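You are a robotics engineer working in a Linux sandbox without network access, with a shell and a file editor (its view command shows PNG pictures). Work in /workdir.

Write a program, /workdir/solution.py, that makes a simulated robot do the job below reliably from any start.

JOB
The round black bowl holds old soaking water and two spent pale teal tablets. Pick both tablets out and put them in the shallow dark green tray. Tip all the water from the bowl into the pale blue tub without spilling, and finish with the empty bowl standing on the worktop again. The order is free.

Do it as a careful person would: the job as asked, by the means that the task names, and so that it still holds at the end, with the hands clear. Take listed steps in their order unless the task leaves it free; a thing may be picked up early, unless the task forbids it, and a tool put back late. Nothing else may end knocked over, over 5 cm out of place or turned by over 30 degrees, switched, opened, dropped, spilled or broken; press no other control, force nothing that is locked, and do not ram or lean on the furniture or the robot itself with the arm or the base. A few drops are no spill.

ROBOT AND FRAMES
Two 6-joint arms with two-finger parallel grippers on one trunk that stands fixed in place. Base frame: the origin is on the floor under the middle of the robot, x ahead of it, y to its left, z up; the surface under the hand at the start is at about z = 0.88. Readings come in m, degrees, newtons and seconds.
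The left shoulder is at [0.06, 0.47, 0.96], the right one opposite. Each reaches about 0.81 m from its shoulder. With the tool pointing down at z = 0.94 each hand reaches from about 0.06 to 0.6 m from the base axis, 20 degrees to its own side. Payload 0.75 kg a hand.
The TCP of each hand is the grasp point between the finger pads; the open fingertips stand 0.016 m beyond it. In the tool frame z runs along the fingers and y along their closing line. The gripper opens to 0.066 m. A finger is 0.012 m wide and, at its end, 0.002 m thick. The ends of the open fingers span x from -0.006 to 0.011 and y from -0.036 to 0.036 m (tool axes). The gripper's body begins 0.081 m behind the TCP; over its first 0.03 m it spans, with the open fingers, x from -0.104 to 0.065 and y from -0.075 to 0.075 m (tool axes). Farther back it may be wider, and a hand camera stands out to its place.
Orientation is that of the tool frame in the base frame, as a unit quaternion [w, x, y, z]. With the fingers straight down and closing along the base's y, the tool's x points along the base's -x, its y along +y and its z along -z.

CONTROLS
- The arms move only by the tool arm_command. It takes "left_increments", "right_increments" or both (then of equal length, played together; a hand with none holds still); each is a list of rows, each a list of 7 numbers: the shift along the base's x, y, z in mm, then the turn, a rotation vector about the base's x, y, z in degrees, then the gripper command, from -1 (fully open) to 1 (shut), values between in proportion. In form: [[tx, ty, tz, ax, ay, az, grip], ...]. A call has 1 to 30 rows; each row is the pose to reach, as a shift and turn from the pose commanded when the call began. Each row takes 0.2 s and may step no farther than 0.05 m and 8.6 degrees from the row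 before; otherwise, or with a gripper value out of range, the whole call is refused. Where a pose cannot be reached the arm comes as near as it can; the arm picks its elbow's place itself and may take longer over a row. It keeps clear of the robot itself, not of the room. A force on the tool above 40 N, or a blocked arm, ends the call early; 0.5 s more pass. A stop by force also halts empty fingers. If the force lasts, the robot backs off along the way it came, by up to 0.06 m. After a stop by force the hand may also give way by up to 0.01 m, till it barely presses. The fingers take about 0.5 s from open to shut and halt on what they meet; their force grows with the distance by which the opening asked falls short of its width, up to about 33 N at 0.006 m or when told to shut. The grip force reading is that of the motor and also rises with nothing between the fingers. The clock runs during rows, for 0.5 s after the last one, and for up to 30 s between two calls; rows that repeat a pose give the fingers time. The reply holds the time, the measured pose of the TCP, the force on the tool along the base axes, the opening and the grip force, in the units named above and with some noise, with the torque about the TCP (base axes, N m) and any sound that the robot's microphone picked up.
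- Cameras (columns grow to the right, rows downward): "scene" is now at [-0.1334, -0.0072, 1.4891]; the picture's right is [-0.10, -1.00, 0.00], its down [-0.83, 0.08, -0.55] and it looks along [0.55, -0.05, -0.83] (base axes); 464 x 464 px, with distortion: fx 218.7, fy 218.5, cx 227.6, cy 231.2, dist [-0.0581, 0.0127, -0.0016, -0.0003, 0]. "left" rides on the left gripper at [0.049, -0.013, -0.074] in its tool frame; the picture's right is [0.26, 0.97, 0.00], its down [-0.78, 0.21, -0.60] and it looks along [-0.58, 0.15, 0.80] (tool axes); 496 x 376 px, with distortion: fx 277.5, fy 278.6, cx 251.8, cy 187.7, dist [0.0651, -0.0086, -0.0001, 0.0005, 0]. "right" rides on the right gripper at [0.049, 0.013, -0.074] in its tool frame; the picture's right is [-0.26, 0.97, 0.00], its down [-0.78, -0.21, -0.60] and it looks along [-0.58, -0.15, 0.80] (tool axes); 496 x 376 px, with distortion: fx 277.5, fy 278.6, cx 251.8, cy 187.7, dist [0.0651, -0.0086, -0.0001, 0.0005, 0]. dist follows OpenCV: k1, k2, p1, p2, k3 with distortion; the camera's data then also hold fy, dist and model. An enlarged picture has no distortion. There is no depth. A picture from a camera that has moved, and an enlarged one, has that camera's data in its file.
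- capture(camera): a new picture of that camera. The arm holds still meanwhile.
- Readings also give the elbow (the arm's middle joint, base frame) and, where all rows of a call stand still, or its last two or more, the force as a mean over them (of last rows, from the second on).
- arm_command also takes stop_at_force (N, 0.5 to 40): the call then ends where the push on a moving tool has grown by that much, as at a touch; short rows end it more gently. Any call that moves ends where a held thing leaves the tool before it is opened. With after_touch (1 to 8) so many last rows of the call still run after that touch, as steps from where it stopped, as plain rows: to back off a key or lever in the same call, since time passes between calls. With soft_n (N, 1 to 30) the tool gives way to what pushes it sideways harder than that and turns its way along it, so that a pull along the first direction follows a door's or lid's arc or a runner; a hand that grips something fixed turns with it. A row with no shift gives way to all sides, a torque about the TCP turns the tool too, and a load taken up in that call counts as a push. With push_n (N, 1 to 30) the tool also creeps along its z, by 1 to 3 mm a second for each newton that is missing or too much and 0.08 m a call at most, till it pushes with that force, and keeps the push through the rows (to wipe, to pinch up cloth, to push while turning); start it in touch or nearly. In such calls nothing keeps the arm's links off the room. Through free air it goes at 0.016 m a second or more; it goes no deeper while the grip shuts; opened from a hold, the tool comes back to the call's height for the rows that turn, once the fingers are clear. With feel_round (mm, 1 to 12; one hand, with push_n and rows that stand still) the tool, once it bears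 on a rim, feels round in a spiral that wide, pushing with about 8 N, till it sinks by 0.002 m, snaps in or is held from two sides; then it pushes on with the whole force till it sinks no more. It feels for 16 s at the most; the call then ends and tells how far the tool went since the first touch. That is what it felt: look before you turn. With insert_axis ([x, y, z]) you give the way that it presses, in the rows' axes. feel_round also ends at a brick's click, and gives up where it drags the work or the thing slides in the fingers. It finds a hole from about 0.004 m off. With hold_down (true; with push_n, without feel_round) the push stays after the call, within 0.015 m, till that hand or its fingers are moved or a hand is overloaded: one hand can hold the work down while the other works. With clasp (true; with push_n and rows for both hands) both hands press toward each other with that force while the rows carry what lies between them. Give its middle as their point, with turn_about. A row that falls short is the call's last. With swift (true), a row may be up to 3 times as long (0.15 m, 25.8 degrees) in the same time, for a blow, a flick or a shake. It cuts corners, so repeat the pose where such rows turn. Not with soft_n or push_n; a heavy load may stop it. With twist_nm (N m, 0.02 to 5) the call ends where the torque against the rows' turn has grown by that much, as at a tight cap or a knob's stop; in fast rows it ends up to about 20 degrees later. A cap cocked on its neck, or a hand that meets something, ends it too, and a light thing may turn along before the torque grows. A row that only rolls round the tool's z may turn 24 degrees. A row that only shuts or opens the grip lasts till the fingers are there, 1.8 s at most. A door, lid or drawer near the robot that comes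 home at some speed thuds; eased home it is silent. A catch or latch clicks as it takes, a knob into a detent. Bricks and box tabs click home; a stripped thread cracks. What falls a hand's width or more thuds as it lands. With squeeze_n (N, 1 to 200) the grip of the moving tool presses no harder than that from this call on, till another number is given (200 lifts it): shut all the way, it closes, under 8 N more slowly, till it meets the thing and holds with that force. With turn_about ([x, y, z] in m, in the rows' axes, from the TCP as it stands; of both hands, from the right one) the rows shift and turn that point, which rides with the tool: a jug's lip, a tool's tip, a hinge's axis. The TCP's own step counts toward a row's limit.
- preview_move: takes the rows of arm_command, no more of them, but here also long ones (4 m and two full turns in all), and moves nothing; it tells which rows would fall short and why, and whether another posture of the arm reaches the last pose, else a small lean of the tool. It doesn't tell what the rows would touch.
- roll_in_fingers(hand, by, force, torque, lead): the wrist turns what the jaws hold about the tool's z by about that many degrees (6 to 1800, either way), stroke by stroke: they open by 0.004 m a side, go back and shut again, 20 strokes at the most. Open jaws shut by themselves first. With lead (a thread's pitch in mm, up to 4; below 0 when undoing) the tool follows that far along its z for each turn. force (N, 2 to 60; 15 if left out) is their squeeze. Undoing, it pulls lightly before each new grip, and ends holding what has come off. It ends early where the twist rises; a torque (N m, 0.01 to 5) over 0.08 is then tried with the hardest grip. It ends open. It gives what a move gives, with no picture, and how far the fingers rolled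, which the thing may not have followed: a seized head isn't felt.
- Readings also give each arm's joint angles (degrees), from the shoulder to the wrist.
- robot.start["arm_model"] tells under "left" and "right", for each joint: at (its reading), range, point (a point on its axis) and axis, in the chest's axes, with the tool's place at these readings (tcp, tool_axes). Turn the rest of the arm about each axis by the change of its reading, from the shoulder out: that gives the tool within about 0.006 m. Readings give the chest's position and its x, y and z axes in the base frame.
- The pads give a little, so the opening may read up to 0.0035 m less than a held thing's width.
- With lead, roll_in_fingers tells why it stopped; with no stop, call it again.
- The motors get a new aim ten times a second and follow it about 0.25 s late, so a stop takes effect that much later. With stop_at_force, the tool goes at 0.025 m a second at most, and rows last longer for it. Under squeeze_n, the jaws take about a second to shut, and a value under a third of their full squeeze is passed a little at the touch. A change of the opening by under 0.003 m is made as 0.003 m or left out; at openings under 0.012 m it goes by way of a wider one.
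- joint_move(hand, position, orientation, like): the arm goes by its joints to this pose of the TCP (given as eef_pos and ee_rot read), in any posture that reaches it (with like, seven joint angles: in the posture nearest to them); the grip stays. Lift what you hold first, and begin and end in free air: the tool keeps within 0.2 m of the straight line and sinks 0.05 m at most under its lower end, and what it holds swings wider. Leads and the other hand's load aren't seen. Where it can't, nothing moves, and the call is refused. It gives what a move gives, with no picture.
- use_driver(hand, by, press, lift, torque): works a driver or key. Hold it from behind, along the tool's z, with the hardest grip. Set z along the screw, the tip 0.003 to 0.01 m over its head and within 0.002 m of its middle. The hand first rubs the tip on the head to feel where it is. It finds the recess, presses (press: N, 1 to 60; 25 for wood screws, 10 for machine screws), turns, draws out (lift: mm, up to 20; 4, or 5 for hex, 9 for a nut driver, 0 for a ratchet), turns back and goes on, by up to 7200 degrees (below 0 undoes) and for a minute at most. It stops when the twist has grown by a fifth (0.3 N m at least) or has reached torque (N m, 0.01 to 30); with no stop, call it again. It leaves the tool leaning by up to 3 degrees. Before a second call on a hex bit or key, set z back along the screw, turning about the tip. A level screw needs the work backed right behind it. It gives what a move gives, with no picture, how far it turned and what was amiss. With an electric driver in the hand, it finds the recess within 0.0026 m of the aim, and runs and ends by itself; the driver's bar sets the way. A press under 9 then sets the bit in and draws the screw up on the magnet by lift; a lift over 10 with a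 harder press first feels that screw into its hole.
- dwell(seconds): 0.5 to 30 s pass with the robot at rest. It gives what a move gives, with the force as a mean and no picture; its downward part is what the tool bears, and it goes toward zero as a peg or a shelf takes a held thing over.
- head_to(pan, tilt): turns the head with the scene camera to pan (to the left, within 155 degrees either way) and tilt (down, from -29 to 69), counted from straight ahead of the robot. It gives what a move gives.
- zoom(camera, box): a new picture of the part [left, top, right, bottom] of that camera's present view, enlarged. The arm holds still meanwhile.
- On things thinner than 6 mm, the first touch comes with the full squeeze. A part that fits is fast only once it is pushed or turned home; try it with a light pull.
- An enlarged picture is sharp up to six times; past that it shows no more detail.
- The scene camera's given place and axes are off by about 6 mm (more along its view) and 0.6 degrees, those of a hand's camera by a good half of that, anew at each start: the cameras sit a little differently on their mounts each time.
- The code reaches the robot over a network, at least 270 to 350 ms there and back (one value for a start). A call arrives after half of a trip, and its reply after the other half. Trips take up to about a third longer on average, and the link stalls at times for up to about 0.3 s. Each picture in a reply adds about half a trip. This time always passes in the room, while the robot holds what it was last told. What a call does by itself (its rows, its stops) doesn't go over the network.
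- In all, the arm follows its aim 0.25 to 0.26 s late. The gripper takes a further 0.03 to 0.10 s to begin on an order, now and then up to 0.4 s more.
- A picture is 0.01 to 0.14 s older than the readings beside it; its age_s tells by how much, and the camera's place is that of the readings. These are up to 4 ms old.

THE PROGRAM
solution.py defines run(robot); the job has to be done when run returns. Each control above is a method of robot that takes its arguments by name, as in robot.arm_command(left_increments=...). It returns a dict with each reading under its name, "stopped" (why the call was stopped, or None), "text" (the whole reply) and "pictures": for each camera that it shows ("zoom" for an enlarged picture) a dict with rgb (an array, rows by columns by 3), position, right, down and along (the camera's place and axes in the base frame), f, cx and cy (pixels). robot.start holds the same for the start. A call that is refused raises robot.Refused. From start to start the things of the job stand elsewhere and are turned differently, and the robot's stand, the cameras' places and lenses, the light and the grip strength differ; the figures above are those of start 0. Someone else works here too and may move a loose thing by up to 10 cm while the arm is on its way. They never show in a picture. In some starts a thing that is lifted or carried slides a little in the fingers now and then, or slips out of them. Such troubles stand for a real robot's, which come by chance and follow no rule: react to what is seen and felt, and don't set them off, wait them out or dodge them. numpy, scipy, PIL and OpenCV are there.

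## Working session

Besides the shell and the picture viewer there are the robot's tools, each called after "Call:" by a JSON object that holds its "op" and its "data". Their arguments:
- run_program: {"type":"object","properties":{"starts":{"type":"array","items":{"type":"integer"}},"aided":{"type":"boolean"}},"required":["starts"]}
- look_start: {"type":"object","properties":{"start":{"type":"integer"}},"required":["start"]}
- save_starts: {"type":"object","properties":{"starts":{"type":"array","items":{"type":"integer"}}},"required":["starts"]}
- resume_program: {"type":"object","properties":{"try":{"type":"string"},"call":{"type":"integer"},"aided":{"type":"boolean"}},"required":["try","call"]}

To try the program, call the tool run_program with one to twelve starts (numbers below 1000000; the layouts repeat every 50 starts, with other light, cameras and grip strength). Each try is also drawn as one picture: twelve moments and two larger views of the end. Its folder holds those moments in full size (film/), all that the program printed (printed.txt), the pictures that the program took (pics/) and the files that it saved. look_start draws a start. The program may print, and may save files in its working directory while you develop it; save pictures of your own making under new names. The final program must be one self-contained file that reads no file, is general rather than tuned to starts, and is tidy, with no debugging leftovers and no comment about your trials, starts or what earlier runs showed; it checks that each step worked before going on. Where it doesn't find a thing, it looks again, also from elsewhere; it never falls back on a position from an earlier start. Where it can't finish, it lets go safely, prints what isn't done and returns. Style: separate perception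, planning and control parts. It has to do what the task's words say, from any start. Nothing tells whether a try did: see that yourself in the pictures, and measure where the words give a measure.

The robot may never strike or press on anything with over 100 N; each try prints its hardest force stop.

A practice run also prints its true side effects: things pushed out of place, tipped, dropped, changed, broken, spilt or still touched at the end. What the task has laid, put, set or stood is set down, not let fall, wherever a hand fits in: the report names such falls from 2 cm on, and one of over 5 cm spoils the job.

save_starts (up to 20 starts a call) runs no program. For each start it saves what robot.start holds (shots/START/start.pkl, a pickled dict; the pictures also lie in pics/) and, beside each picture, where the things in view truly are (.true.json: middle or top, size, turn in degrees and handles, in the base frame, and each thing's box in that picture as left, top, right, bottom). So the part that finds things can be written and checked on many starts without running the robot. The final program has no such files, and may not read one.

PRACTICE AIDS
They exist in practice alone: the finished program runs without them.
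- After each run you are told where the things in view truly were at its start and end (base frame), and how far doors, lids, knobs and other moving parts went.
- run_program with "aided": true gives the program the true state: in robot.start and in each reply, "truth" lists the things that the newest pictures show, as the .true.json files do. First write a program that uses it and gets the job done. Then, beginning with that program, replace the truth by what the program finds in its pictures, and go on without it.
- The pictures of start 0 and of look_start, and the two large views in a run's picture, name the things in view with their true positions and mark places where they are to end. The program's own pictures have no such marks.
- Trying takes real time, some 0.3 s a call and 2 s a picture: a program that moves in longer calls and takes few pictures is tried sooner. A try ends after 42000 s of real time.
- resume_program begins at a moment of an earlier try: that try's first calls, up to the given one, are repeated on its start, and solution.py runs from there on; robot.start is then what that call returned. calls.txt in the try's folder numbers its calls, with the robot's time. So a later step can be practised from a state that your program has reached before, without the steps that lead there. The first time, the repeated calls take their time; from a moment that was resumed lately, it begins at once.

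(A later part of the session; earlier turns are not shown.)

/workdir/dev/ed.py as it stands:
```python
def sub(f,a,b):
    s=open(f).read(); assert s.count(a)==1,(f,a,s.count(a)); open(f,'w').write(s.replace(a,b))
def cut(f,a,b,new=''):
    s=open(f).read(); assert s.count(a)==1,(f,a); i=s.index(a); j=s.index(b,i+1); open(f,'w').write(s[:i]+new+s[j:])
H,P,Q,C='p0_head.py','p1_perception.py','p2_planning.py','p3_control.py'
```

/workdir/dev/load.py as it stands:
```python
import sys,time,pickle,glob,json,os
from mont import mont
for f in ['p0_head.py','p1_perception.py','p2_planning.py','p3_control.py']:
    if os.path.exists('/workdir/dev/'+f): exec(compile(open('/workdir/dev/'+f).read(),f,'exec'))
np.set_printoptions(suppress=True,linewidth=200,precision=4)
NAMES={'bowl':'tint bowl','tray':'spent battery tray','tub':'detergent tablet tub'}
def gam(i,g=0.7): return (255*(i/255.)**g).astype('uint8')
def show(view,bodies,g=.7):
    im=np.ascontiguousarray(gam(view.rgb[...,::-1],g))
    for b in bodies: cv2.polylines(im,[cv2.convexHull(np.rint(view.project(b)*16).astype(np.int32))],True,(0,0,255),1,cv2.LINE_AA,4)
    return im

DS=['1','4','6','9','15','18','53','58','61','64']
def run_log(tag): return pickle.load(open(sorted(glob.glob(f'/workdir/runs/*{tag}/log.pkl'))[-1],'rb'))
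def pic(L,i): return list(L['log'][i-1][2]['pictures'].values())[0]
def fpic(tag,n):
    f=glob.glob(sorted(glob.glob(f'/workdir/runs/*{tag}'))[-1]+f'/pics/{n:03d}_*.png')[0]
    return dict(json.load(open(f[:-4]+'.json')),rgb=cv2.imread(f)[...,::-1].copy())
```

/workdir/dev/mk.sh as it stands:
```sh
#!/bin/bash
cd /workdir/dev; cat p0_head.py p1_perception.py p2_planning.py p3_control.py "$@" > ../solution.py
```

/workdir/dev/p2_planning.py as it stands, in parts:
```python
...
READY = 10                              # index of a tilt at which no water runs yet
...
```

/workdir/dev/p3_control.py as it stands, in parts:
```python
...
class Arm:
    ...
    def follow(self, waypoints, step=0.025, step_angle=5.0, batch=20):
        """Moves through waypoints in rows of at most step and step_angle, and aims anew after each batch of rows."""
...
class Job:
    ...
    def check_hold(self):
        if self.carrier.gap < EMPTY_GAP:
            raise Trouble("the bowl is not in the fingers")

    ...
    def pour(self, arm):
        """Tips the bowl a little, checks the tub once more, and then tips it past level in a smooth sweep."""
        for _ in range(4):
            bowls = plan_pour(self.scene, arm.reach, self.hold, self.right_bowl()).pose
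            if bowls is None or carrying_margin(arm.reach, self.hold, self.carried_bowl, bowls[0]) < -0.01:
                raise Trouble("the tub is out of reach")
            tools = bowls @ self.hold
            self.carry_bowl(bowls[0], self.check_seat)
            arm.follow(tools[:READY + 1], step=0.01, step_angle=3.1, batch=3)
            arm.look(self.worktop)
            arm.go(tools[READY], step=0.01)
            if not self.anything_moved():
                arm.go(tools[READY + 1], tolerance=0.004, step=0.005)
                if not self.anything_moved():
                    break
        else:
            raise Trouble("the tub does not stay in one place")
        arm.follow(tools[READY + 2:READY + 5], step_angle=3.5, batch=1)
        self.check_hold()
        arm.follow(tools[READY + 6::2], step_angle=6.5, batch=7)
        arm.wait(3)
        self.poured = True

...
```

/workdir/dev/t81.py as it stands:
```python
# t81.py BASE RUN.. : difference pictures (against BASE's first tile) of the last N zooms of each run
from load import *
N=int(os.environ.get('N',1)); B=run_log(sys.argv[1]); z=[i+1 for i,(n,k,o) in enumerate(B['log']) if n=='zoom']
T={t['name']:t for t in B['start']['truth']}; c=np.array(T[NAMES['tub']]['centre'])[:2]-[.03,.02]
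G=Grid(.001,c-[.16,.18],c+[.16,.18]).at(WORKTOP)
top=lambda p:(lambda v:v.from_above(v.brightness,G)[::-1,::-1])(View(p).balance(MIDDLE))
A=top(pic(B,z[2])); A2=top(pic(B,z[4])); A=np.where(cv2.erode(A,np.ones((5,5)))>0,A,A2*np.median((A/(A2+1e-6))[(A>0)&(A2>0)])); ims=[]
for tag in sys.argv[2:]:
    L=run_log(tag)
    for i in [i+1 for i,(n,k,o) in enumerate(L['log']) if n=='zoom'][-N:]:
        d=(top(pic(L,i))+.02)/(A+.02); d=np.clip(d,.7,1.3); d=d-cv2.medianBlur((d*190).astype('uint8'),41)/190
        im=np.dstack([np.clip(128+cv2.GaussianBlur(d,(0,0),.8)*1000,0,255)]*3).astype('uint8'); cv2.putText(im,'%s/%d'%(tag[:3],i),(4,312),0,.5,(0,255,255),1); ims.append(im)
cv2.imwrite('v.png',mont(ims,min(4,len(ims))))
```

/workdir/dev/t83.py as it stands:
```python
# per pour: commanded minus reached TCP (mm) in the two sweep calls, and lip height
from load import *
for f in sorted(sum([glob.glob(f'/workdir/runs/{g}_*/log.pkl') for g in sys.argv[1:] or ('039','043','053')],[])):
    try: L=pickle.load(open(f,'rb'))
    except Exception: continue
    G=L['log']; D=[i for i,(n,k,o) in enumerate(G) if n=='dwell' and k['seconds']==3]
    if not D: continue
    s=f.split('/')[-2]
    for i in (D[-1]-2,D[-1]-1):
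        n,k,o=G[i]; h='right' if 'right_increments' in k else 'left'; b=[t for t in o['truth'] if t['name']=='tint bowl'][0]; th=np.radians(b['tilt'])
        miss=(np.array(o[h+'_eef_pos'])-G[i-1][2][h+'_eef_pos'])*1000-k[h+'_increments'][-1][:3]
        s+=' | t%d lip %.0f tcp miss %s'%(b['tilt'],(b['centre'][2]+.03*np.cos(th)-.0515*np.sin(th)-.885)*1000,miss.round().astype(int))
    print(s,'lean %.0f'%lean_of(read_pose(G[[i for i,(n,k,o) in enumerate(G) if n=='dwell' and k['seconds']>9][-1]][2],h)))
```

Call:
{"op": "resume_program", "data": {"try": "053_start128", "call": 198}}

```text
start 128: the program ran to its end; ended at 359 s after 11 calls; force stops 0; side effects: tint bowl tipped; tint bowl is still touched; picture: runs/058_start128/film.png
truly, at the start (base frame, m): cleaning tablet middle [0.33, 0.071, 0.888], turned 169.0 degrees; spent battery tray middle [0.541, 0.078, 0.895], turned 60.0 degrees; cleaning tablet middle [0.362, 0.065, 0.888], turned 169.0 degrees; tint bowl middle [0.346, 0.068, 0.91], turned 169.0 degrees; detergent tablet tub middle [0.459, -0.108, 0.897], turned 54.0 degrees; heated hair brush middle [0.598, -0.23, 0.901], turned -90.0 degrees; press-on nail holder middle [0.578, 0.23, 0.894], turned -90.0 degrees; heat mat middle [0.598, -0.23, 0.881], turned -90.0 degrees
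truly, at the end (base frame, m): cleaning tablet middle [0.55, 0.046, 0.887], turned 108.0 degrees; spent battery tray middle [0.541, 0.078, 0.895], turned 60.0 degrees; cleaning tablet middle [0.541, 0.078, 0.887], turned 153.0 degrees; tint bowl middle [0.478, -0.076, 1.013], turned -61.0 degrees; detergent tablet tub middle [0.459, -0.108, 0.897], turned 54.0 degrees; heated hair brush middle [0.598, -0.23, 0.901], turned -90.0 degrees; heat mat middle [0.598, -0.23, 0.881], turned -90.0 degrees; powder compact lid middle [0.703, -0.02, 0.895], turned to -0.0 degrees (shut 0.0, open 125.0); powder compact middle [0.703, -0.02, 0.885], turned -82.0 degrees; brush washer start button middle [0.763, -0.125, 0.903], slid to -0.0 (shut 0.0, open 0.003); heated hair brush switch middle [0.598, -0.321, 0.916], slid to -0.0 (shut 0.0, open 0.013); felt bit middle [0.698, -0.26, 0.893], turned to -0.0 degrees (shut 0.0, open 360.0); press-on nail holder middle [0.578, 0.23, 0.894], turned -90.0 degrees; scrub disc middle [0.828, -0.14, 0.932], turned to -0.0 degrees (shut 0.0, open 360.0); press-on nail holder middle [0.633, 0.23, 0.894], turned -90.0 degrees; brush washer middle [0.825, -0.14, 0.945], turned -90.0 degrees
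truly, parts that move: powder compact lid turns from 0 (shut) to 125 (open) degrees: -0 at the start, -0 to -0 on the way, -0 at the end; heated hair brush switch slides from 0 (shut) to 13 (open) mm: -0 at the start, -0 to -0 on the way, -0 at the end; felt bit turns from 0 (shut) to 360 (open) degrees: -0 at the start, -0 to -0 on the way, -0 at the end; scrub disc turns from 0 (shut) to 360 (open) degrees: -0 at the start, -0 to -0 on the way, -0 at the end; make-up mirror switch slides from 0 (shut) to 13 (open) mm: 0 at the start, 0 to 0 on the way, 0 at the end; nail lamp start button slides from 0 (shut) to 3 (open) mm: -0 at the start, -0 to -0 on the way, -0 at the end; brush washer start button slides from 0 (shut) to 3 (open) mm: -0 at the start, -0 to -0 on the way, -0 at the end
up=-10
off 0.010 0
```

Call:
{"op": "resume_program", "data": {"try": "053_start128", "call": 198}}

```text
start 128: the program ran to its end; ended at 358 s after 11 calls; force stops 0; side effects: tint bowl tipped; tint bowl is still touched; picture: runs/059_start128/film.png
truly, at the start (base frame, m): cleaning tablet middle [0.33, 0.071, 0.888], turned 169.0 degrees; spent battery tray middle [0.541, 0.078, 0.895], turned 60.0 degrees; cleaning tablet middle [0.362, 0.065, 0.888], turned 169.0 degrees; tint bowl middle [0.346, 0.068, 0.91], turned 169.0 degrees; detergent tablet tub middle [0.459, -0.108, 0.897], turned 54.0 degrees; heated hair brush middle [0.598, -0.23, 0.901], turned -90.0 degrees; press-on nail holder middle [0.578, 0.23, 0.894], turned -90.0 degrees; heat mat middle [0.598, -0.23, 0.881], turned -90.0 degrees
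truly, at the end (base frame, m): cleaning tablet middle [0.55, 0.046, 0.887], turned 108.0 degrees; spent battery tray middle [0.541, 0.078, 0.895], turned 60.0 degrees; cleaning tablet middle [0.541, 0.078, 0.887], turned 153.0 degrees; tint bowl middle [0.477, -0.076, 1.012], turned -61.0 degrees; detergent tablet tub middle [0.459, -0.108, 0.897], turned 54.0 degrees; heated hair brush middle [0.598, -0.23, 0.901], turned -90.0 degrees; heat mat middle [0.598, -0.23, 0.881], turned -90.0 degrees; powder compact lid middle [0.703, -0.02, 0.895], turned to -0.0 degrees (shut 0.0, open 125.0); powder compact middle [0.703, -0.02, 0.885], turned -82.0 degrees; brush washer start button middle [0.763, -0.125, 0.903], slid to -0.0 (shut 0.0, open 0.003); heated hair brush switch middle [0.598, -0.321, 0.916], slid to -0.0 (shut 0.0, open 0.013); felt bit middle [0.698, -0.26, 0.893], turned to -0.0 degrees (shut 0.0, open 360.0); press-on nail holder middle [0.578, 0.23, 0.894], turned -90.0 degrees; scrub disc middle [0.828, -0.14, 0.932], turned to -0.0 degrees (shut 0.0, open 360.0); press-on nail holder middle [0.633, 0.23, 0.894], turned -90.0 degrees; brush washer middle [0.825, -0.14, 0.945], turned -90.0 degrees
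truly, parts that move: powder compact lid turns from 0 (shut) to 125 (open) degrees: -0 at the start, -0 to -0 on the way, -0 at the end; heated hair brush switch slides from 0 (shut) to 13 (open) mm: -0 at the start, -0 to -0 on the way, -0 at the end; felt bit turns from 0 (shut) to 360 (open) degrees: -0 at the start, -0 to -0 on the way, -0 at the end; scrub disc turns from 0 (shut) to 360 (open) degrees: -0 at the start, -0 to -0 on the way, -0 at the end; make-up mirror switch slides from 0 (shut) to 13 (open) mm: 0 at the start, 0 to 0 on the way, 0 at the end; nail lamp start button slides from 0 (shut) to 3 (open) mm: -0 at the start, -0 to -0 on the way, -0 at the end; brush washer start button slides from 0 (shut) to 3 (open) mm: -0 at the start, -0 to -0 on the way, -0 at the end
up=-9
off 0.009 0
```

Call:
{"op": "resume_program", "data": {"try": "053_start128", "call": 198}}

```text
start 128: the program ran to its end; ended at 361 s after 12 calls; force stops 0; side effects: tint bowl tipped; tint bowl is still touched; picture: runs/060_start128/film.png
truly, at the start (base frame, m): cleaning tablet middle [0.33, 0.071, 0.888], turned 169.0 degrees; spent battery tray middle [0.541, 0.078, 0.895], turned 60.0 degrees; cleaning tablet middle [0.362, 0.065, 0.888], turned 169.0 degrees; tint bowl middle [0.346, 0.068, 0.91], turned 169.0 degrees; detergent tablet tub middle [0.459, -0.108, 0.897], turned 54.0 degrees; heated hair brush middle [0.598, -0.23, 0.901], turned -90.0 degrees; press-on nail holder middle [0.578, 0.23, 0.894], turned -90.0 degrees; heat mat middle [0.598, -0.23, 0.881], turned -90.0 degrees
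truly, at the end (base frame, m): cleaning tablet middle [0.55, 0.046, 0.887], turned 108.0 degrees; spent battery tray middle [0.541, 0.078, 0.895], turned 60.0 degrees; cleaning tablet middle [0.541, 0.078, 0.887], turned 153.0 degrees; tint bowl middle [0.48, -0.065, 1.01], turned -61.0 degrees; detergent tablet tub middle [0.46, -0.107, 0.897], turned 55.0 degrees; heated hair brush middle [0.598, -0.23, 0.901], turned -90.0 degrees; powder compact lid middle [0.703, -0.02, 0.895], turned to -0.0 degrees (shut 0.0, open 125.0); powder compact middle [0.703, -0.02, 0.885], turned -82.0 degrees; heat mat middle [0.598, -0.23, 0.881], turned -90.0 degrees; brush washer start button middle [0.763, -0.125, 0.903], slid to -0.0 (shut 0.0, open 0.003); heated hair brush switch middle [0.598, -0.321, 0.916], slid to -0.0 (shut 0.0, open 0.013); felt bit middle [0.698, -0.26, 0.893], turned to -0.0 degrees (shut 0.0, open 360.0); press-on nail holder middle [0.578, 0.23, 0.894], turned -90.0 degrees; press-on nail holder middle [0.633, 0.23, 0.894], turned -90.0 degrees; brush washer middle [0.825, -0.14, 0.945], turned -90.0 degrees; make-up mirror switch middle [0.78, 0.136, 0.908], slid to 0.0 (shut 0.0, open 0.013)
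truly, parts that move: powder compact lid turns from 0 (shut) to 125 (open) degrees: -0 at the start, -0 to -0 on the way, -0 at the end; heated hair brush switch slides from 0 (shut) to 13 (open) mm: -0 at the start, -0 to -0 on the way, -0 at the end; felt bit turns from 0 (shut) to 360 (open) degrees: -0 at the start, -0 to -0 on the way, -0 at the end; scrub disc turns from 0 (shut) to 360 (open) degrees: -0 at the start, -0 to -0 on the way, -0 at the end; make-up mirror switch slides from 0 (shut) to 13 (open) mm: 0 at the start, 0 to 0 on the way, 0 at the end; nail lamp start button slides from 0 (shut) to 3 (open) mm: -0 at the start, -0 to -0 on the way, -0 at the end; brush washer start button slides from 0 (shut) to 3 (open) mm: -0 at the start, -0 to -0 on the way, -0 at the end
back=14
off 0.014 0
```

Call:
{"op": "resume_program", "data": {"try": "053_start128", "call": 198}}

```text
start 128: the program ran to its end; ended at 362 s after 12 calls; force stops 0; side effects: tint bowl tipped; tint bowl is still touched; picture: runs/061_start128/film.png
truly, at the start (base frame, m): cleaning tablet middle [0.33, 0.071, 0.888], turned 169.0 degrees; spent battery tray middle [0.541, 0.078, 0.895], turned 60.0 degrees; cleaning tablet middle [0.362, 0.065, 0.888], turned 169.0 degrees; tint bowl middle [0.346, 0.068, 0.91], turned 169.0 degrees; detergent tablet tub middle [0.459, -0.108, 0.897], turned 54.0 degrees; heated hair brush middle [0.598, -0.23, 0.901], turned -90.0 degrees; press-on nail holder middle [0.578, 0.23, 0.894], turned -90.0 degrees; heat mat middle [0.598, -0.23, 0.881], turned -90.0 degrees
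truly, at the end (base frame, m): cleaning tablet middle [0.55, 0.046, 0.887], turned 108.0 degrees; spent battery tray middle [0.541, 0.078, 0.895], turned 60.0 degrees; cleaning tablet middle [0.541, 0.078, 0.887], turned 153.0 degrees; tint bowl middle [0.48, -0.062, 1.011], turned -61.0 degrees; detergent tablet tub middle [0.46, -0.106, 0.897], turned 55.0 degrees; heated hair brush middle [0.598, -0.23, 0.901], turned -90.0 degrees; powder compact lid middle [0.703, -0.02, 0.895], turned to -0.0 degrees (shut 0.0, open 125.0); powder compact middle [0.703, -0.02, 0.885], turned -82.0 degrees; heat mat middle [0.598, -0.23, 0.881], turned -90.0 degrees; brush washer start button middle [0.763, -0.125, 0.903], slid to -0.0 (shut 0.0, open 0.003); heated hair brush switch middle [0.598, -0.321, 0.916], slid to -0.0 (shut 0.0, open 0.013); felt bit middle [0.698, -0.26, 0.893], turned to -0.0 degrees (shut 0.0, open 360.0); press-on nail holder middle [0.578, 0.23, 0.894], turned -90.0 degrees; press-on nail holder middle [0.633, 0.23, 0.894], turned -90.0 degrees; brush washer middle [0.825, -0.14, 0.945], turned -90.0 degrees; make-up mirror switch middle [0.78, 0.136, 0.908], slid to 0.0 (shut 0.0, open 0.013)
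truly, parts that move: powder compact lid turns from 0 (shut) to 125 (open) degrees: -0 at the start, -0 to -0 on the way, -0 at the end; heated hair brush switch slides from 0 (shut) to 13 (open) mm: -0 at the start, -0 to -0 on the way, -0 at the end; felt bit turns from 0 (shut) to 360 (open) degrees: -0 at the start, -0 to -0 on the way, -0 at the end; scrub disc turns from 0 (shut) to 360 (open) degrees: -0 at the start, -0 to -0 on the way, -0 at the end; make-up mirror switch slides from 0 (shut) to 13 (open) mm: 0 at the start, 0 to 0 on the way, 0 at the end; nail lamp start button slides from 0 (shut) to 3 (open) mm: -0 at the start, -0 to -0 on the way, -0 at the end; brush washer start button slides from 0 (shut) to 3 (open) mm: -0 at the start, -0 to -0 on the way, -0 at the end
back=15
off 0.015 0
```

Call:
{"op": "resume_program", "data": {"try": "053_start128", "call": 198}}

```text
start 128: the program ran to its end; ended at 361 s after 12 calls; force stops 0; side effects: tint bowl tipped; tint bowl is still touched; picture: runs/062_start128/film.png
truly, at the start (base frame, m): cleaning tablet middle [0.33, 0.071, 0.888], turned 169.0 degrees; spent battery tray middle [0.541, 0.078, 0.895], turned 60.0 degrees; cleaning tablet middle [0.362, 0.065, 0.888], turned 169.0 degrees; tint bowl middle [0.346, 0.068, 0.91], turned 169.0 degrees; detergent tablet tub middle [0.459, -0.108, 0.897], turned 54.0 degrees; heated hair brush middle [0.598, -0.23, 0.901], turned -90.0 degrees; press-on nail holder middle [0.578, 0.23, 0.894], turned -90.0 degrees; heat mat middle [0.598, -0.23, 0.881], turned -90.0 degrees
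truly, at the end (base frame, m): cleaning tablet middle [0.55, 0.046, 0.887], turned 108.0 degrees; spent battery tray middle [0.541, 0.078, 0.895], turned 60.0 degrees; cleaning tablet middle [0.541, 0.078, 0.887], turned 153.0 degrees; tint bowl middle [0.472, -0.077, 1.01], turned -61.0 degrees; detergent tablet tub middle [0.459, -0.108, 0.897], turned 54.0 degrees; heated hair brush middle [0.598, -0.23, 0.901], turned -90.0 degrees; heat mat middle [0.598, -0.23, 0.881], turned -90.0 degrees; powder compact lid middle [0.703, -0.02, 0.895], turned to -0.0 degrees (shut 0.0, open 125.0); powder compact middle [0.703, -0.02, 0.885], turned -82.0 degrees; heated hair brush switch middle [0.598, -0.321, 0.916], slid to -0.0 (shut 0.0, open 0.013); felt bit middle [0.698, -0.26, 0.893], turned to -0.0 degrees (shut 0.0, open 360.0); press-on nail holder middle [0.578, 0.23, 0.894], turned -90.0 degrees; scrub disc middle [0.828, -0.14, 0.932], turned to -0.0 degrees (shut 0.0, open 360.0); press-on nail holder middle [0.633, 0.23, 0.894], turned -90.0 degrees; brush washer middle [0.825, -0.14, 0.945], turned -90.0 degrees; make-up mirror switch middle [0.78, 0.136, 0.908], slid to 0.0 (shut 0.0, open 0.013)
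truly, parts that move: powder compact lid turns from 0 (shut) to 125 (open) degrees: -0 at the start, -0 to -0 on the way, -0 at the end; heated hair brush switch slides from 0 (shut) to 13 (open) mm: -0 at the start, -0 to -0 on the way, -0 at the end; felt bit turns from 0 (shut) to 360 (open) degrees: -0 at the start, -0 to -0 on the way, -0 at the end; scrub disc turns from 0 (shut) to 360 (open) degrees: -0 at the start, -0 to -0 on the way, -0 at the end; make-up mirror switch slides from 0 (shut) to 13 (open) mm: 0 at the start, 0 to 0 on the way, 0 at the end; nail lamp start button slides from 0 (shut) to 3 (open) mm: -0 at the start, -0 to -0 on the way, -0 at the end
legs=[(16,17,2,7),(18,29,1,11),(30,39,2,7)]
off 0.001 0
```

Call:
{"op": "resume_program", "data": {"try": "053_start128", "call": 198}}

```text
start 128: the program ran to its end; ended at 361 s after 12 calls; force stops 0; side effects: tint bowl tipped; tint bowl is still touched; picture: runs/063_start128/film.png
truly, at the start (base frame, m): cleaning tablet middle [0.33, 0.071, 0.888], turned 169.0 degrees; spent battery tray middle [0.541, 0.078, 0.895], turned 60.0 degrees; cleaning tablet middle [0.362, 0.065, 0.888], turned 169.0 degrees; tint bowl middle [0.346, 0.068, 0.91], turned 169.0 degrees; detergent tablet tub middle [0.459, -0.108, 0.897], turned 54.0 degrees; heated hair brush middle [0.598, -0.23, 0.901], turned -90.0 degrees; press-on nail holder middle [0.578, 0.23, 0.894], turned -90.0 degrees; heat mat middle [0.598, -0.23, 0.881], turned -90.0 degrees
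truly, at the end (base frame, m): cleaning tablet middle [0.55, 0.046, 0.887], turned 108.0 degrees; spent battery tray middle [0.541, 0.078, 0.895], turned 60.0 degrees; cleaning tablet middle [0.541, 0.078, 0.887], turned 153.0 degrees; tint bowl middle [0.473, -0.078, 1.011], turned -61.0 degrees; detergent tablet tub middle [0.459, -0.108, 0.897], turned 54.0 degrees; heated hair brush middle [0.598, -0.23, 0.901], turned -90.0 degrees; heat mat middle [0.598, -0.23, 0.881], turned -90.0 degrees; powder compact lid middle [0.703, -0.02, 0.895], turned to -0.0 degrees (shut 0.0, open 125.0); powder compact middle [0.703, -0.02, 0.885], turned -82.0 degrees; heated hair brush switch middle [0.598, -0.321, 0.916], slid to -0.0 (shut 0.0, open 0.013); felt bit middle [0.698, -0.26, 0.893], turned to -0.0 degrees (shut 0.0, open 360.0); press-on nail holder middle [0.578, 0.23, 0.894], turned -90.0 degrees; scrub disc middle [0.828, -0.14, 0.932], turned to -0.0 degrees (shut 0.0, open 360.0); press-on nail holder middle [0.633, 0.23, 0.894], turned -90.0 degrees; brush washer middle [0.825, -0.14, 0.945], turned -90.0 degrees; make-up mirror switch middle [0.78, 0.136, 0.908], slid to 0.0 (shut 0.0, open 0.013)
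truly, parts that move: powder compact lid turns from 0 (shut) to 125 (open) degrees: -0 at the start, -0 to -0 on the way, -0 at the end; heated hair brush switch slides from 0 (shut) to 13 (open) mm: -0 at the start, -0 to -0 on the way, -0 at the end; felt bit turns from 0 (shut) to 360 (open) degrees: -0 at the start, -0 to -0 on the way, -0 at the end; scrub disc turns from 0 (shut) to 360 (open) degrees: -0 at the start, -0 to -0 on the way, -0 at the end; make-up mirror switch slides from 0 (shut) to 13 (open) mm: 0 at the start, 0 to 0 on the way, 0 at the end; nail lamp start button slides from 0 (shut) to 3 (open) mm: -0 at the start, -0 to -0 on the way, -0 at the end
up=1,legs=[(16,17,2,7),(18,29,1,11),(30,39,2,7)]
off 0.001 0
```

```bash
cd /workdir/dev; python t81.py 053_start128 056_start128 058_start128 060_start128 062_start128 057_start128 059_start128 061_start128 063_start128
```

```text
(no output)
```

View /workdir/dev/v.png

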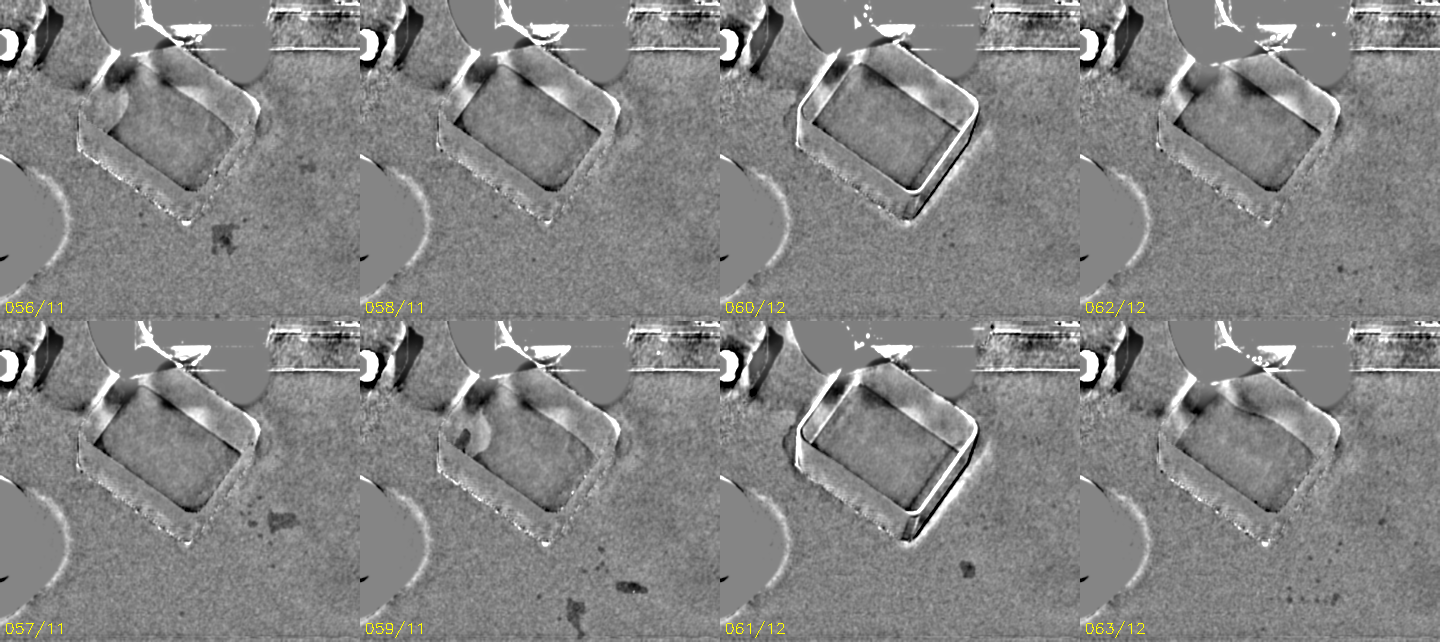

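```bash
cd /workdir/dev
python - <<'E'
from ed import *
sub(C,'''        arm.follow(tools[READY + 2:READY + 5], step_angle=3.5, batch=1)
        self.check_hold()
        arm.follow(tools[READY + 6::2], step_angle=6.5, batch=7)
''','''        arm.follow(tools[READY + 2:READY + 6], step_angle=3.5, batch=1)
        self.check_hold()
        arm.follow(tools[READY + 6:], step_angle=4.5, batch=13)
''')
E
./mk.sh dev_log.py
```

```text
(no output)
```

Call:
{"op": "run_program", "data": {"starts": [17,110,154,172,66,178], "aided": true}}

```text
start 17: the program ran to its end; ended at 439 s after 253 calls; force stops 0; side effects: none; picture: runs/064_start17/film.png
truly, at the start (base frame, m): cleaning tablet middle [0.321, 0.081, 0.888], turned -61.0 degrees; spent battery tray middle [0.519, 0.047, 0.895], turned -93.0 degrees; cleaning tablet middle [0.305, 0.109, 0.888], turned -61.0 degrees; tint bowl middle [0.313, 0.095, 0.91], turned -61.0 degrees; detergent tablet tub middle [0.29, -0.097, 0.897], turned -92.0 degrees; brush cup middle [0.398, -0.58, 0.928], turned 0.0 degrees; press-on nail holder middle [0.528, 0.23, 0.894], turned -90.0 degrees; powder brush middle [0.37, -0.7, 0.888], turned 0.0 degrees; nail lamp start button middle [0.543, 0.365, 0.968], slid to -0.0 (shut 0.0, open 0.003); comb middle [0.533, -0.5, 0.883], turned -90.0 degrees; heated hair brush switch middle [0.548, -0.321, 0.916], slid to -0.0 (shut 0.0, open 0.013); powder brush middle [0.37, -0.735, 0.888], turned 0.0 degrees; press-on nail holder middle [0.583, 0.23, 0.894], turned -90.0 degrees; nail lamp middle [0.573, 0.41, 0.922], turned -90.0 degrees; wig stand middle [0.728, -0.4, 1.048], turned -90.0 degrees; heat mat middle [0.548, -0.23, 0.881], turned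 -90.0 degrees
truly, at the end (base frame, m): cleaning tablet middle [0.495, 0.059, 0.887], turned 3.0 degrees; spent battery tray middle [0.518, 0.048, 0.895], turned -93.0 degrees; cleaning tablet middle [0.524, 0.034, 0.887], turned -42.0 degrees; tint bowl middle [0.308, 0.089, 0.91], turned -59.0 degrees; detergent tablet tub middle [0.29, -0.097, 0.897], turned -92.0 degrees; brush cup middle [0.398, -0.58, 0.928], turned 0.0 degrees; nail lamp start button middle [0.543, 0.365, 0.968], slid to -0.0 (shut 0.0, open 0.003); nail polish cap middle [0.546, 0.565, 0.936], turned -63.0 degrees; powder brush middle [0.37, -0.7, 0.888], turned 0.0 degrees; comb middle [0.533, -0.5, 0.883], turned -90.0 degrees; nail polish cap middle [0.558, 0.61, 0.936], turned -72.0 degrees; nail polish bottle middle [0.546, 0.565, 0.905], turned -63.0 degrees; nail lamp middle [0.573, 0.41, 0.922], turned -90.0 degrees; powder brush middle [0.37, -0.735, 0.888], turned 0.0 degrees; nail polish cap middle [0.546, 0.655, 0.936], turned -81.0 degrees; nail polish bottle middle [0.558, 0.61, 0.905], turned -72.0 degrees
truly, parts that move: nail lamp start button slides from 0 (shut) to 3 (open) mm: -0 at the start, -0 to -0 on the way, -0 at the end; heated hair brush switch slides from 0 (shut) to 13 (open) mm: -0 at the start, -0 to -0 on the way, -0 at the end; wax warmer dial turns from 0 (shut) to 240 (open) degrees: 0 at the start, 0 to 0 on the way, 0 at the end; powder compact lid turns from 0 (shut) to 125 (open) degrees: -0 at the start, -0 to -0 on the way, -0 at the end; make-up mirror head turns from 0 (shut) to 30 (open) degrees: 0 at the start, 0 to 0 on the way, 0 at the end; scrub disc turns from 0 (shut) to 360 (open) degrees: -0 at the start, -0 to -0 on the way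, -0 at the end; brush washer start button slides from 0 (shut) to 3 (open) mm: -0 at the start, -0 to -0 on the way, -0 at the end; make-up mirror switch slides from 0 (shut) to 13 (open) mm: 0 at the start, 0 to 0 on the way, 0 at the end
Done.

start 110: the program ran to its end; ended at 412 s after 241 calls; force stops 0; side effects: none; picture: runs/064_start110/film.png
truly, at the start (base frame, m): cleaning tablet middle [0.371, 0.111, 0.888], turned 163.0 degrees; spent battery tray middle [0.561, 0.107, 0.895], turned -112.0 degrees; cleaning tablet middle [0.401, 0.101, 0.888], turned 163.0 degrees; tint bowl middle [0.386, 0.106, 0.91], turned 163.0 degrees; detergent tablet tub middle [0.457, -0.15, 0.897], turned -141.0 degrees; brush cup middle [0.448, -0.53, 0.928], turned 0.0 degrees; powder brush middle [0.42, -0.65, 0.888], turned 0.0 degrees; powder brush middle [0.42, -0.685, 0.888], turned 0.0 degrees; comb middle [0.583, -0.45, 0.883], turned -90.0 degrees; press-on nail holder middle [0.578, 0.28, 0.894], turned -90.0 degrees
truly, at the end (base frame, m): cleaning tablet middle [0.591, 0.111, 0.887], turned -171.0 degrees; spent battery tray middle [0.561, 0.107, 0.895], turned -112.0 degrees; cleaning tablet middle [0.559, 0.1, 0.887], turned 135.0 degrees; tint bowl middle [0.387, 0.112, 0.91], turned 163.0 degrees; detergent tablet tub middle [0.457, -0.15, 0.897], turned -141.0 degrees; brush cup middle [0.448, -0.53, 0.928], turned 0.0 degrees; powder brush middle [0.42, -0.65, 0.888], turned 0.0 degrees; nail lamp start button middle [0.593, 0.415, 0.968], slid to -0.0 (shut 0.0, open 0.003); powder brush middle [0.42, -0.685, 0.888], turned 0.0 degrees; comb middle [0.583, -0.45, 0.883], turned -90.0 degrees; nail polish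 cap middle [0.596, 0.615, 0.936], turned -63.0 degrees; nail lamp middle [0.623, 0.46, 0.922], turned -90.0 degrees; nail polish bottle middle [0.596, 0.615, 0.905], turned -63.0 degrees; nail polish cap middle [0.608, 0.66, 0.936], turned -72.0 degrees; press-on nail holder middle [0.578, 0.28, 0.894], turned -90.0 degrees; nail polish cap middle [0.596, 0.705, 0.936], turned -81.0 degrees
truly, parts that move: nail lamp start button slides from 0 (shut) to 3 (open) mm: -0 at the start, -0 to -0 on the way, -0 at the end; heated hair brush switch slides from 0 (shut) to 13 (open) mm: -0 at the start, -0 to -0 on the way, -0 at the end; powder compact lid turns from 0 (shut) to 125 (open) degrees: -0 at the start, -0 to -0 on the way, -0 at the end; make-up mirror switch slides from 0 (shut) to 13 (open) mm: 0 at the start, 0 to 0 on the way, 0 at the end; brush washer start button slides from 0 (shut) to 3 (open) mm: -0 at the start, -0 to -0 on the way, -0 at the end; make-up mirror head turns from 0 (shut) to 30 (open) degrees: 0 at the start, 0 to 0 on the way, 0 at the end; felt bit turns from 0 (shut) to 360 (open) degrees: -0 at the start, -0 to -0 on the way, -0 at the end; scrub disc turns from 0 (shut) to 360 (open) degrees: -0 at the start, -0 to -0 on the way, -0 at the end
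Done.

start 154: the program ran to its end; ended at 545 s after 324 calls; force stops 0; side effects: none; picture: runs/064_start154/film.png
truly, at the start (base frame, m): cleaning tablet middle [0.382, 0.163, 0.888], turned -155.0 degrees; spent battery tray middle [0.639, 0.063, 0.895], turned 175.0 degrees; cleaning tablet middle [0.41, 0.177, 0.888], turned -155.0 degrees; tint bowl middle [0.396, 0.17, 0.91], turned -155.0 degrees; detergent tablet tub middle [0.489, -0.125, 0.897], turned -136.0 degrees; brush cup middle [0.498, -0.58, 0.928], turned 0.0 degrees; powder brush middle [0.47, -0.7, 0.888], turned 0.0 degrees; powder brush middle [0.47, -0.735, 0.888], turned 0.0 degrees; press-on nail holder middle [0.628, 0.23, 0.894], turned -90.0 degrees; nail lamp start button middle [0.643, 0.365, 0.968], slid to -0.0 (shut 0.0, open 0.003); comb middle [0.633, -0.5, 0.883], turned -90.0 degrees; heated hair brush switch middle [0.648, -0.321, 0.916], slid to -0.0 (shut 0.0, open 0.013)
truly, at the end (base frame, m): cleaning tablet middle [0.641, 0.059, 0.887], turned 143.0 degrees; spent battery tray middle [0.63, 0.069, 0.895], turned 175.0 degrees; cleaning tablet middle [0.617, 0.084, 0.887], turned 166.0 degrees; tint bowl middle [0.394, 0.034, 0.91], turned -138.0 degrees; detergent tablet tub middle [0.489, -0.125, 0.897], turned -136.0 degrees; brush cup middle [0.498, -0.58, 0.928], turned 0.0 degrees; powder brush middle [0.47, -0.7, 0.888], turned 0.0 degrees; powder brush middle [0.47, -0.735, 0.888], turned 0.0 degrees; comb middle [0.633, -0.5, 0.883], turned -90.0 degrees; nail polish cap middle [0.646, 0.565, 0.936], turned -63.0 degrees; heated hair brush switch middle [0.648, -0.321, 0.916], slid to -0.0 (shut 0.0, open 0.013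); nail polish cap middle [0.658, 0.61, 0.936], turned -72.0 degrees; nail polish bottle middle [0.646, 0.565, 0.905], turned -63.0 degrees
truly, parts that move: nail lamp start button slides from 0 (shut) to 3 (open) mm: -0 at the start, -0 to -0 on the way, -0 at the end; heated hair brush switch slides from 0 (shut) to 13 (open) mm: -0 at the start, -0 to -0 on the way, -0 at the end; powder compact lid turns from 0 (shut) to 125 (open) degrees: -0 at the start, -0 to -0 on the way, -0 at the end; make-up mirror switch slides from 0 (shut) to 13 (open) mm: 0 at the start, 0 to 0 on the way, 0 at the end; left vanity bench cupboard door turns from 0 (shut) to 94 (open) degrees: 0 at the start, 0 to 0 on the way, 0 at the end; make-up mirror head turns from 0 (shut) to 30 (open) degrees: 0 at the start, 0 to 0 on the way, 0 at the end; scrub disc turns from 0 (shut) to 360 (open) degrees: -0 at the start, -0 to -0 on the way, -0 at the end; brush washer start button slides from 0 (shut) to 3 (open) mm: -0 at the start, -0 to -0 on the way, -0 at the end
Done.

start 172: the program ran to its end; ended at 756 s after 444 calls; force stops 0; side effects: cleaning tablet was let fall 3 cm into its place; picture: runs/064_start172/film.png
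truly, at the start (base frame, m): cleaning tablet middle [0.407, -0.01, 0.888], turned -93.0 degrees; spent battery tray middle [0.58, 0.095, 0.895], turned -101.0 degrees; cleaning tablet middle [0.409, 0.022, 0.888], turned -93.0 degrees; tint bowl middle [0.408, 0.006, 0.91], turned -93.0 degrees; detergent tablet tub middle [0.398, -0.169, 0.897], turned -13.0 degrees; heated hair brush middle [0.598, -0.18, 0.901], turned -90.0 degrees; heat mat middle [0.598, -0.18, 0.881], turned -90.0 degrees; press-on nail holder middle [0.578, 0.28, 0.894], turned -90.0 degrees; heated hair brush switch middle [0.598, -0.271, 0.916], slid to -0.0 (shut 0.0, open 0.013)
truly, at the end (base frame, m): cleaning tablet middle [0.528, 0.173, 0.887], turned 167.0 degrees; spent battery tray middle [0.531, 0.17, 0.895], turned -101.0 degrees; cleaning tablet middle [0.554, 0.141, 0.887], turned -128.0 degrees; tint bowl middle [0.414, -0.011, 0.91], turned -105.0 degrees; detergent tablet tub middle [0.398, -0.169, 0.897], turned -13.0 degrees; brush cup middle [0.448, -0.53, 0.928], turned 0.0 degrees; powder brush middle [0.42, -0.65, 0.888], turned 0.0 degrees; powder brush middle [0.42, -0.685, 0.888], turned 0.0 degrees; comb middle [0.583, -0.45, 0.883], turned -90.0 degrees; nail polish cap middle [0.596, 0.615, 0.936], turned -63.0 degrees; nail lamp middle [0.623, 0.46, 0.922], turned -90.0 degrees; press-on nail holder middle [0.578, 0.28, 0.894], turned -90.0 degrees; nail polish bottle middle [0.596, 0.615, 0.905], turned -63.0 degrees; nail polish cap middle [0.608, 0.66, 0.936], turned -72.0 degrees
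truly, parts that move: heated hair brush switch slides from 0 (shut) to 13 (open) mm: -0 at the start, -0 to -0 on the way, -0 at the end; nail lamp start button slides from 0 (shut) to 3 (open) mm: -0 at the start, -0 to -0 on the way, -0 at the end; powder compact lid turns from 0 (shut) to 125 (open) degrees: -0 at the start, -0 to -0 on the way, -0 at the end; make-up mirror switch slides from 0 (shut) to 13 (open) mm: 0 at the start, 0 to 0 on the way, 0 at the end; brush washer start button slides from 0 (shut) to 3 (open) mm: -0 at the start, -0 to -0 on the way, -0 at the end; felt bit turns from 0 (shut) to 360 (open) degrees: -0 at the start, -0 to -0 on the way, -0 at the end; make-up mirror head turns from 0 (shut) to 30 (open) degrees: 0 at the start, 0 to 0 on the way, 0 at the end; scrub disc turns from 0 (shut) to 360 (open) degrees: -0 at the start, -0 to -0 on the way, -0 at the end
Setback: the left arm was stopped: stopped in row 2 (left hand): the held thing left the tool; the commanded pose is now the measured one
Setback: the fingers missed the tablet
Setback: the left arm was stopped: stopped in row 2 (left hand): the held thing left the tool; the commanded pose is now the measured one
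Setback: the left arm was stopped: stopped in row 2 (left hand): the held thing left the tool; the commanded pose is now the measured one
Done.

start 66: the program ran to its end; ended at 405 s after 244 calls; force stops 0; side effects: none; picture: runs/064_start66/film.png
truly, at the start (base frame, m): cleaning tablet middle [0.313, 0.141, 0.888], turned 131.0 degrees; spent battery tray middle [0.494, 0.064, 0.895], turned -76.0 degrees; cleaning tablet middle [0.333, 0.117, 0.888], turned 131.0 degrees; tint bowl middle [0.323, 0.129, 0.91], turned 130.0 degrees; detergent tablet tub middle [0.335, -0.198, 0.897], turned 72.0 degrees; nail lamp start button middle [0.543, 0.365, 0.968], slid to -0.0 (shut 0.0, open 0.003); press-on nail holder middle [0.528, 0.23, 0.894], turned -90.0 degrees; heated hair brush middle [0.548, -0.23, 0.901], turned -90.0 degrees; press-on nail holder middle [0.583, 0.23, 0.894], turned -90.0 degrees; heat mat middle [0.548, -0.23, 0.881], turned -90.0 degrees; nail lamp middle [0.573, 0.41, 0.922], turned -90.0 degrees; heated hair brush switch middle [0.548, -0.321, 0.916], slid to -0.0 (shut 0.0, open 0.013)
truly, at the end (base frame, m): cleaning tablet middle [0.486, 0.092, 0.887], turned 109.0 degrees; spent battery tray middle [0.494, 0.064, 0.895], turned -76.0 degrees; cleaning tablet middle [0.501, 0.058, 0.887], turned 120.0 degrees; tint bowl middle [0.316, 0.124, 0.91], turned 123.0 degrees; detergent tablet tub middle [0.335, -0.198, 0.897], turned 72.0 degrees; brush cup middle [0.398, -0.58, 0.928], turned 0.0 degrees; nail lamp start button middle [0.543, 0.365, 0.968], slid to -0.0 (shut 0.0, open 0.003); nail polish cap middle [0.546, 0.565, 0.936], turned -63.0 degrees; powder brush middle [0.37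, -0.7, 0.888], turned 0.0 degrees; comb middle [0.533, -0.5, 0.883], turned -90.0 degrees; nail polish cap middle [0.558, 0.61, 0.936], turned -72.0 degrees; heated hair brush switch middle [0.548, -0.321, 0.916], slid to -0.0 (shut 0.0, open 0.013); nail polish bottle middle [0.546, 0.565, 0.905], turned -63.0 degrees; nail lamp middle [0.573, 0.41, 0.922], turned -90.0 degrees; powder brush middle [0.37, -0.735, 0.888], turned 0.0 degrees; nail polish cap middle [0.546, 0.655, 0.936], turned -81.0 degrees
truly, parts that move: nail lamp start button slides from 0 (shut) to 3 (open) mm: -0 at the start, -0 to -0 on the way, -0 at the end; heated hair brush switch slides from 0 (shut) to 13 (open) mm: -0 at the start, -0 to -0 on the way, -0 at the end; wax warmer dial turns from 0 (shut) to 240 (open) degrees: 0 at the start, 0 to 0 on the way, 0 at the end; powder compact lid turns from 0 (shut) to 125 (open) degrees: -0 at the start, -0 to -0 on the way, -0 at the end; make-up mirror switch slides from 0 (shut) to 13 (open) mm: 0 at the start, 0 to 0 on the way, 0 at the end; brush washer start button slides from 0 (shut) to 3 (open) mm: -0 at the start, -0 to -0 on the way, -0 at the end; make-up mirror head turns from 0 (shut) to 30 (open) degrees: 0 at the start, 0 to 0 on the way, 0 at the end; felt bit turns from 0 (shut) to 360 (open) degrees: -0 at the start, -0 to -0 on the way, -0 at the end
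Done.

start 178: the program ran to its end; ended at 389 s after 238 calls; force stops 0; side effects: none; picture: runs/064_start178/film.png
truly, at the start (base frame, m): cleaning tablet middle [0.33, 0.071, 0.888], turned 169.0 degrees; spent battery tray middle [0.541, 0.078, 0.895], turned 60.0 degrees; cleaning tablet middle [0.362, 0.065, 0.888], turned 169.0 degrees; tint bowl middle [0.346, 0.068, 0.91], turned 169.0 degrees; detergent tablet tub middle [0.459, -0.108, 0.897], turned 54.0 degrees; press-on nail holder middle [0.578, 0.23, 0.894], turned -90.0 degrees; heated hair brush middle [0.598, -0.23, 0.901], turned -90.0 degrees; heat mat middle [0.598, -0.23, 0.881], turned -90.0 degrees
truly, at the end (base frame, m): cleaning tablet middle [0.521, 0.113, 0.887], turned 169.0 degrees; spent battery tray middle [0.541, 0.079, 0.895], turned 60.0 degrees; cleaning tablet middle [0.541, 0.08, 0.887], turned 149.0 degrees; tint bowl middle [0.347, 0.064, 0.91], turned 168.0 degrees; detergent tablet tub middle [0.459, -0.108, 0.897], turned 54.0 degrees; brush cup middle [0.448, -0.58, 0.928], turned 0.0 degrees; powder brush middle [0.42, -0.7, 0.888], turned 0.0 degrees; nail polish cap middle [0.596, 0.565, 0.936], turned -63.0 degrees; powder brush middle [0.42, -0.735, 0.888], turned 0.0 degrees; comb middle [0.583, -0.5, 0.883], turned -90.0 degrees; nail polish bottle middle [0.596, 0.565, 0.905], turned -63.0 degrees; nail polish cap middle [0.608, 0.61, 0.936], turned -72.0 degrees; nail lamp middle [0.623, 0.41, 0.922], turned -90.0 degrees; nail polish cap middle [0.596, 0.655, 0.936], turned -81.0 degrees; heated hair brush switch middle [0.598, -0.321, 0.916], slid to 0.0 (shut 0.0, open 0.013); nail polish bottle middle [0.608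, 0.61, 0.905], turned -72.0 degrees
truly, parts that move: nail lamp start button slides from 0 (shut) to 3 (open) mm: -0 at the start, -0 to -0 on the way, -0 at the end; heated hair brush switch slides from 0 (shut) to 13 (open) mm: -0 at the start, -0 to -0 on the way, 0 at the end; powder compact lid turns from 0 (shut) to 125 (open) degrees: -0 at the start, -0 to -0 on the way, -0 at the end; make-up mirror switch slides from 0 (shut) to 13 (open) mm: 0 at the start, 0 to 0 on the way, 0 at the end; brush washer start button slides from 0 (shut) to 3 (open) mm: -0 at the start, -0 to -0 on the way, -0 at the end; make-up mirror head turns from 0 (shut) to 30 (open) degrees: 0 at the start, 0 to 0 on the way, 0 at the end; felt bit turns from 0 (shut) to 360 (open) degrees: -0 at the start, -0 to -0 on the way, -0 at the end
Done.
```

```bash
cd /workdir/dev; python t82.py 064; python t83.py 064
```

```text
6
064_start110 | t85 lip 37 tcp miss [1 1 7] | t116 lip 66 tcp miss [ 0 -3 20] lean -31
064_start154 | t85 lip 52 tcp miss [ 2  0 13] | t114 lip 98 tcp miss [-1  0 12] lean -21
064_start17 | t84 lip 31 tcp miss [0 1 6] | t114 lip 44 tcp miss [-2 -1 13] lean -16
064_start172 | t80 lip 33 tcp miss [ 0  0 11] | t109 lip 30 tcp miss [ 1 -1  6] lean -20
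064_start178 | t83 lip 39 tcp miss [2 0 6] | t111 lip 66 tcp miss [-2 -1 19] lean -13
064_start66 | t84 lip 33 tcp miss [0 0 7] | t113 lip 47 tcp miss [-2  1  8] lean -32
```

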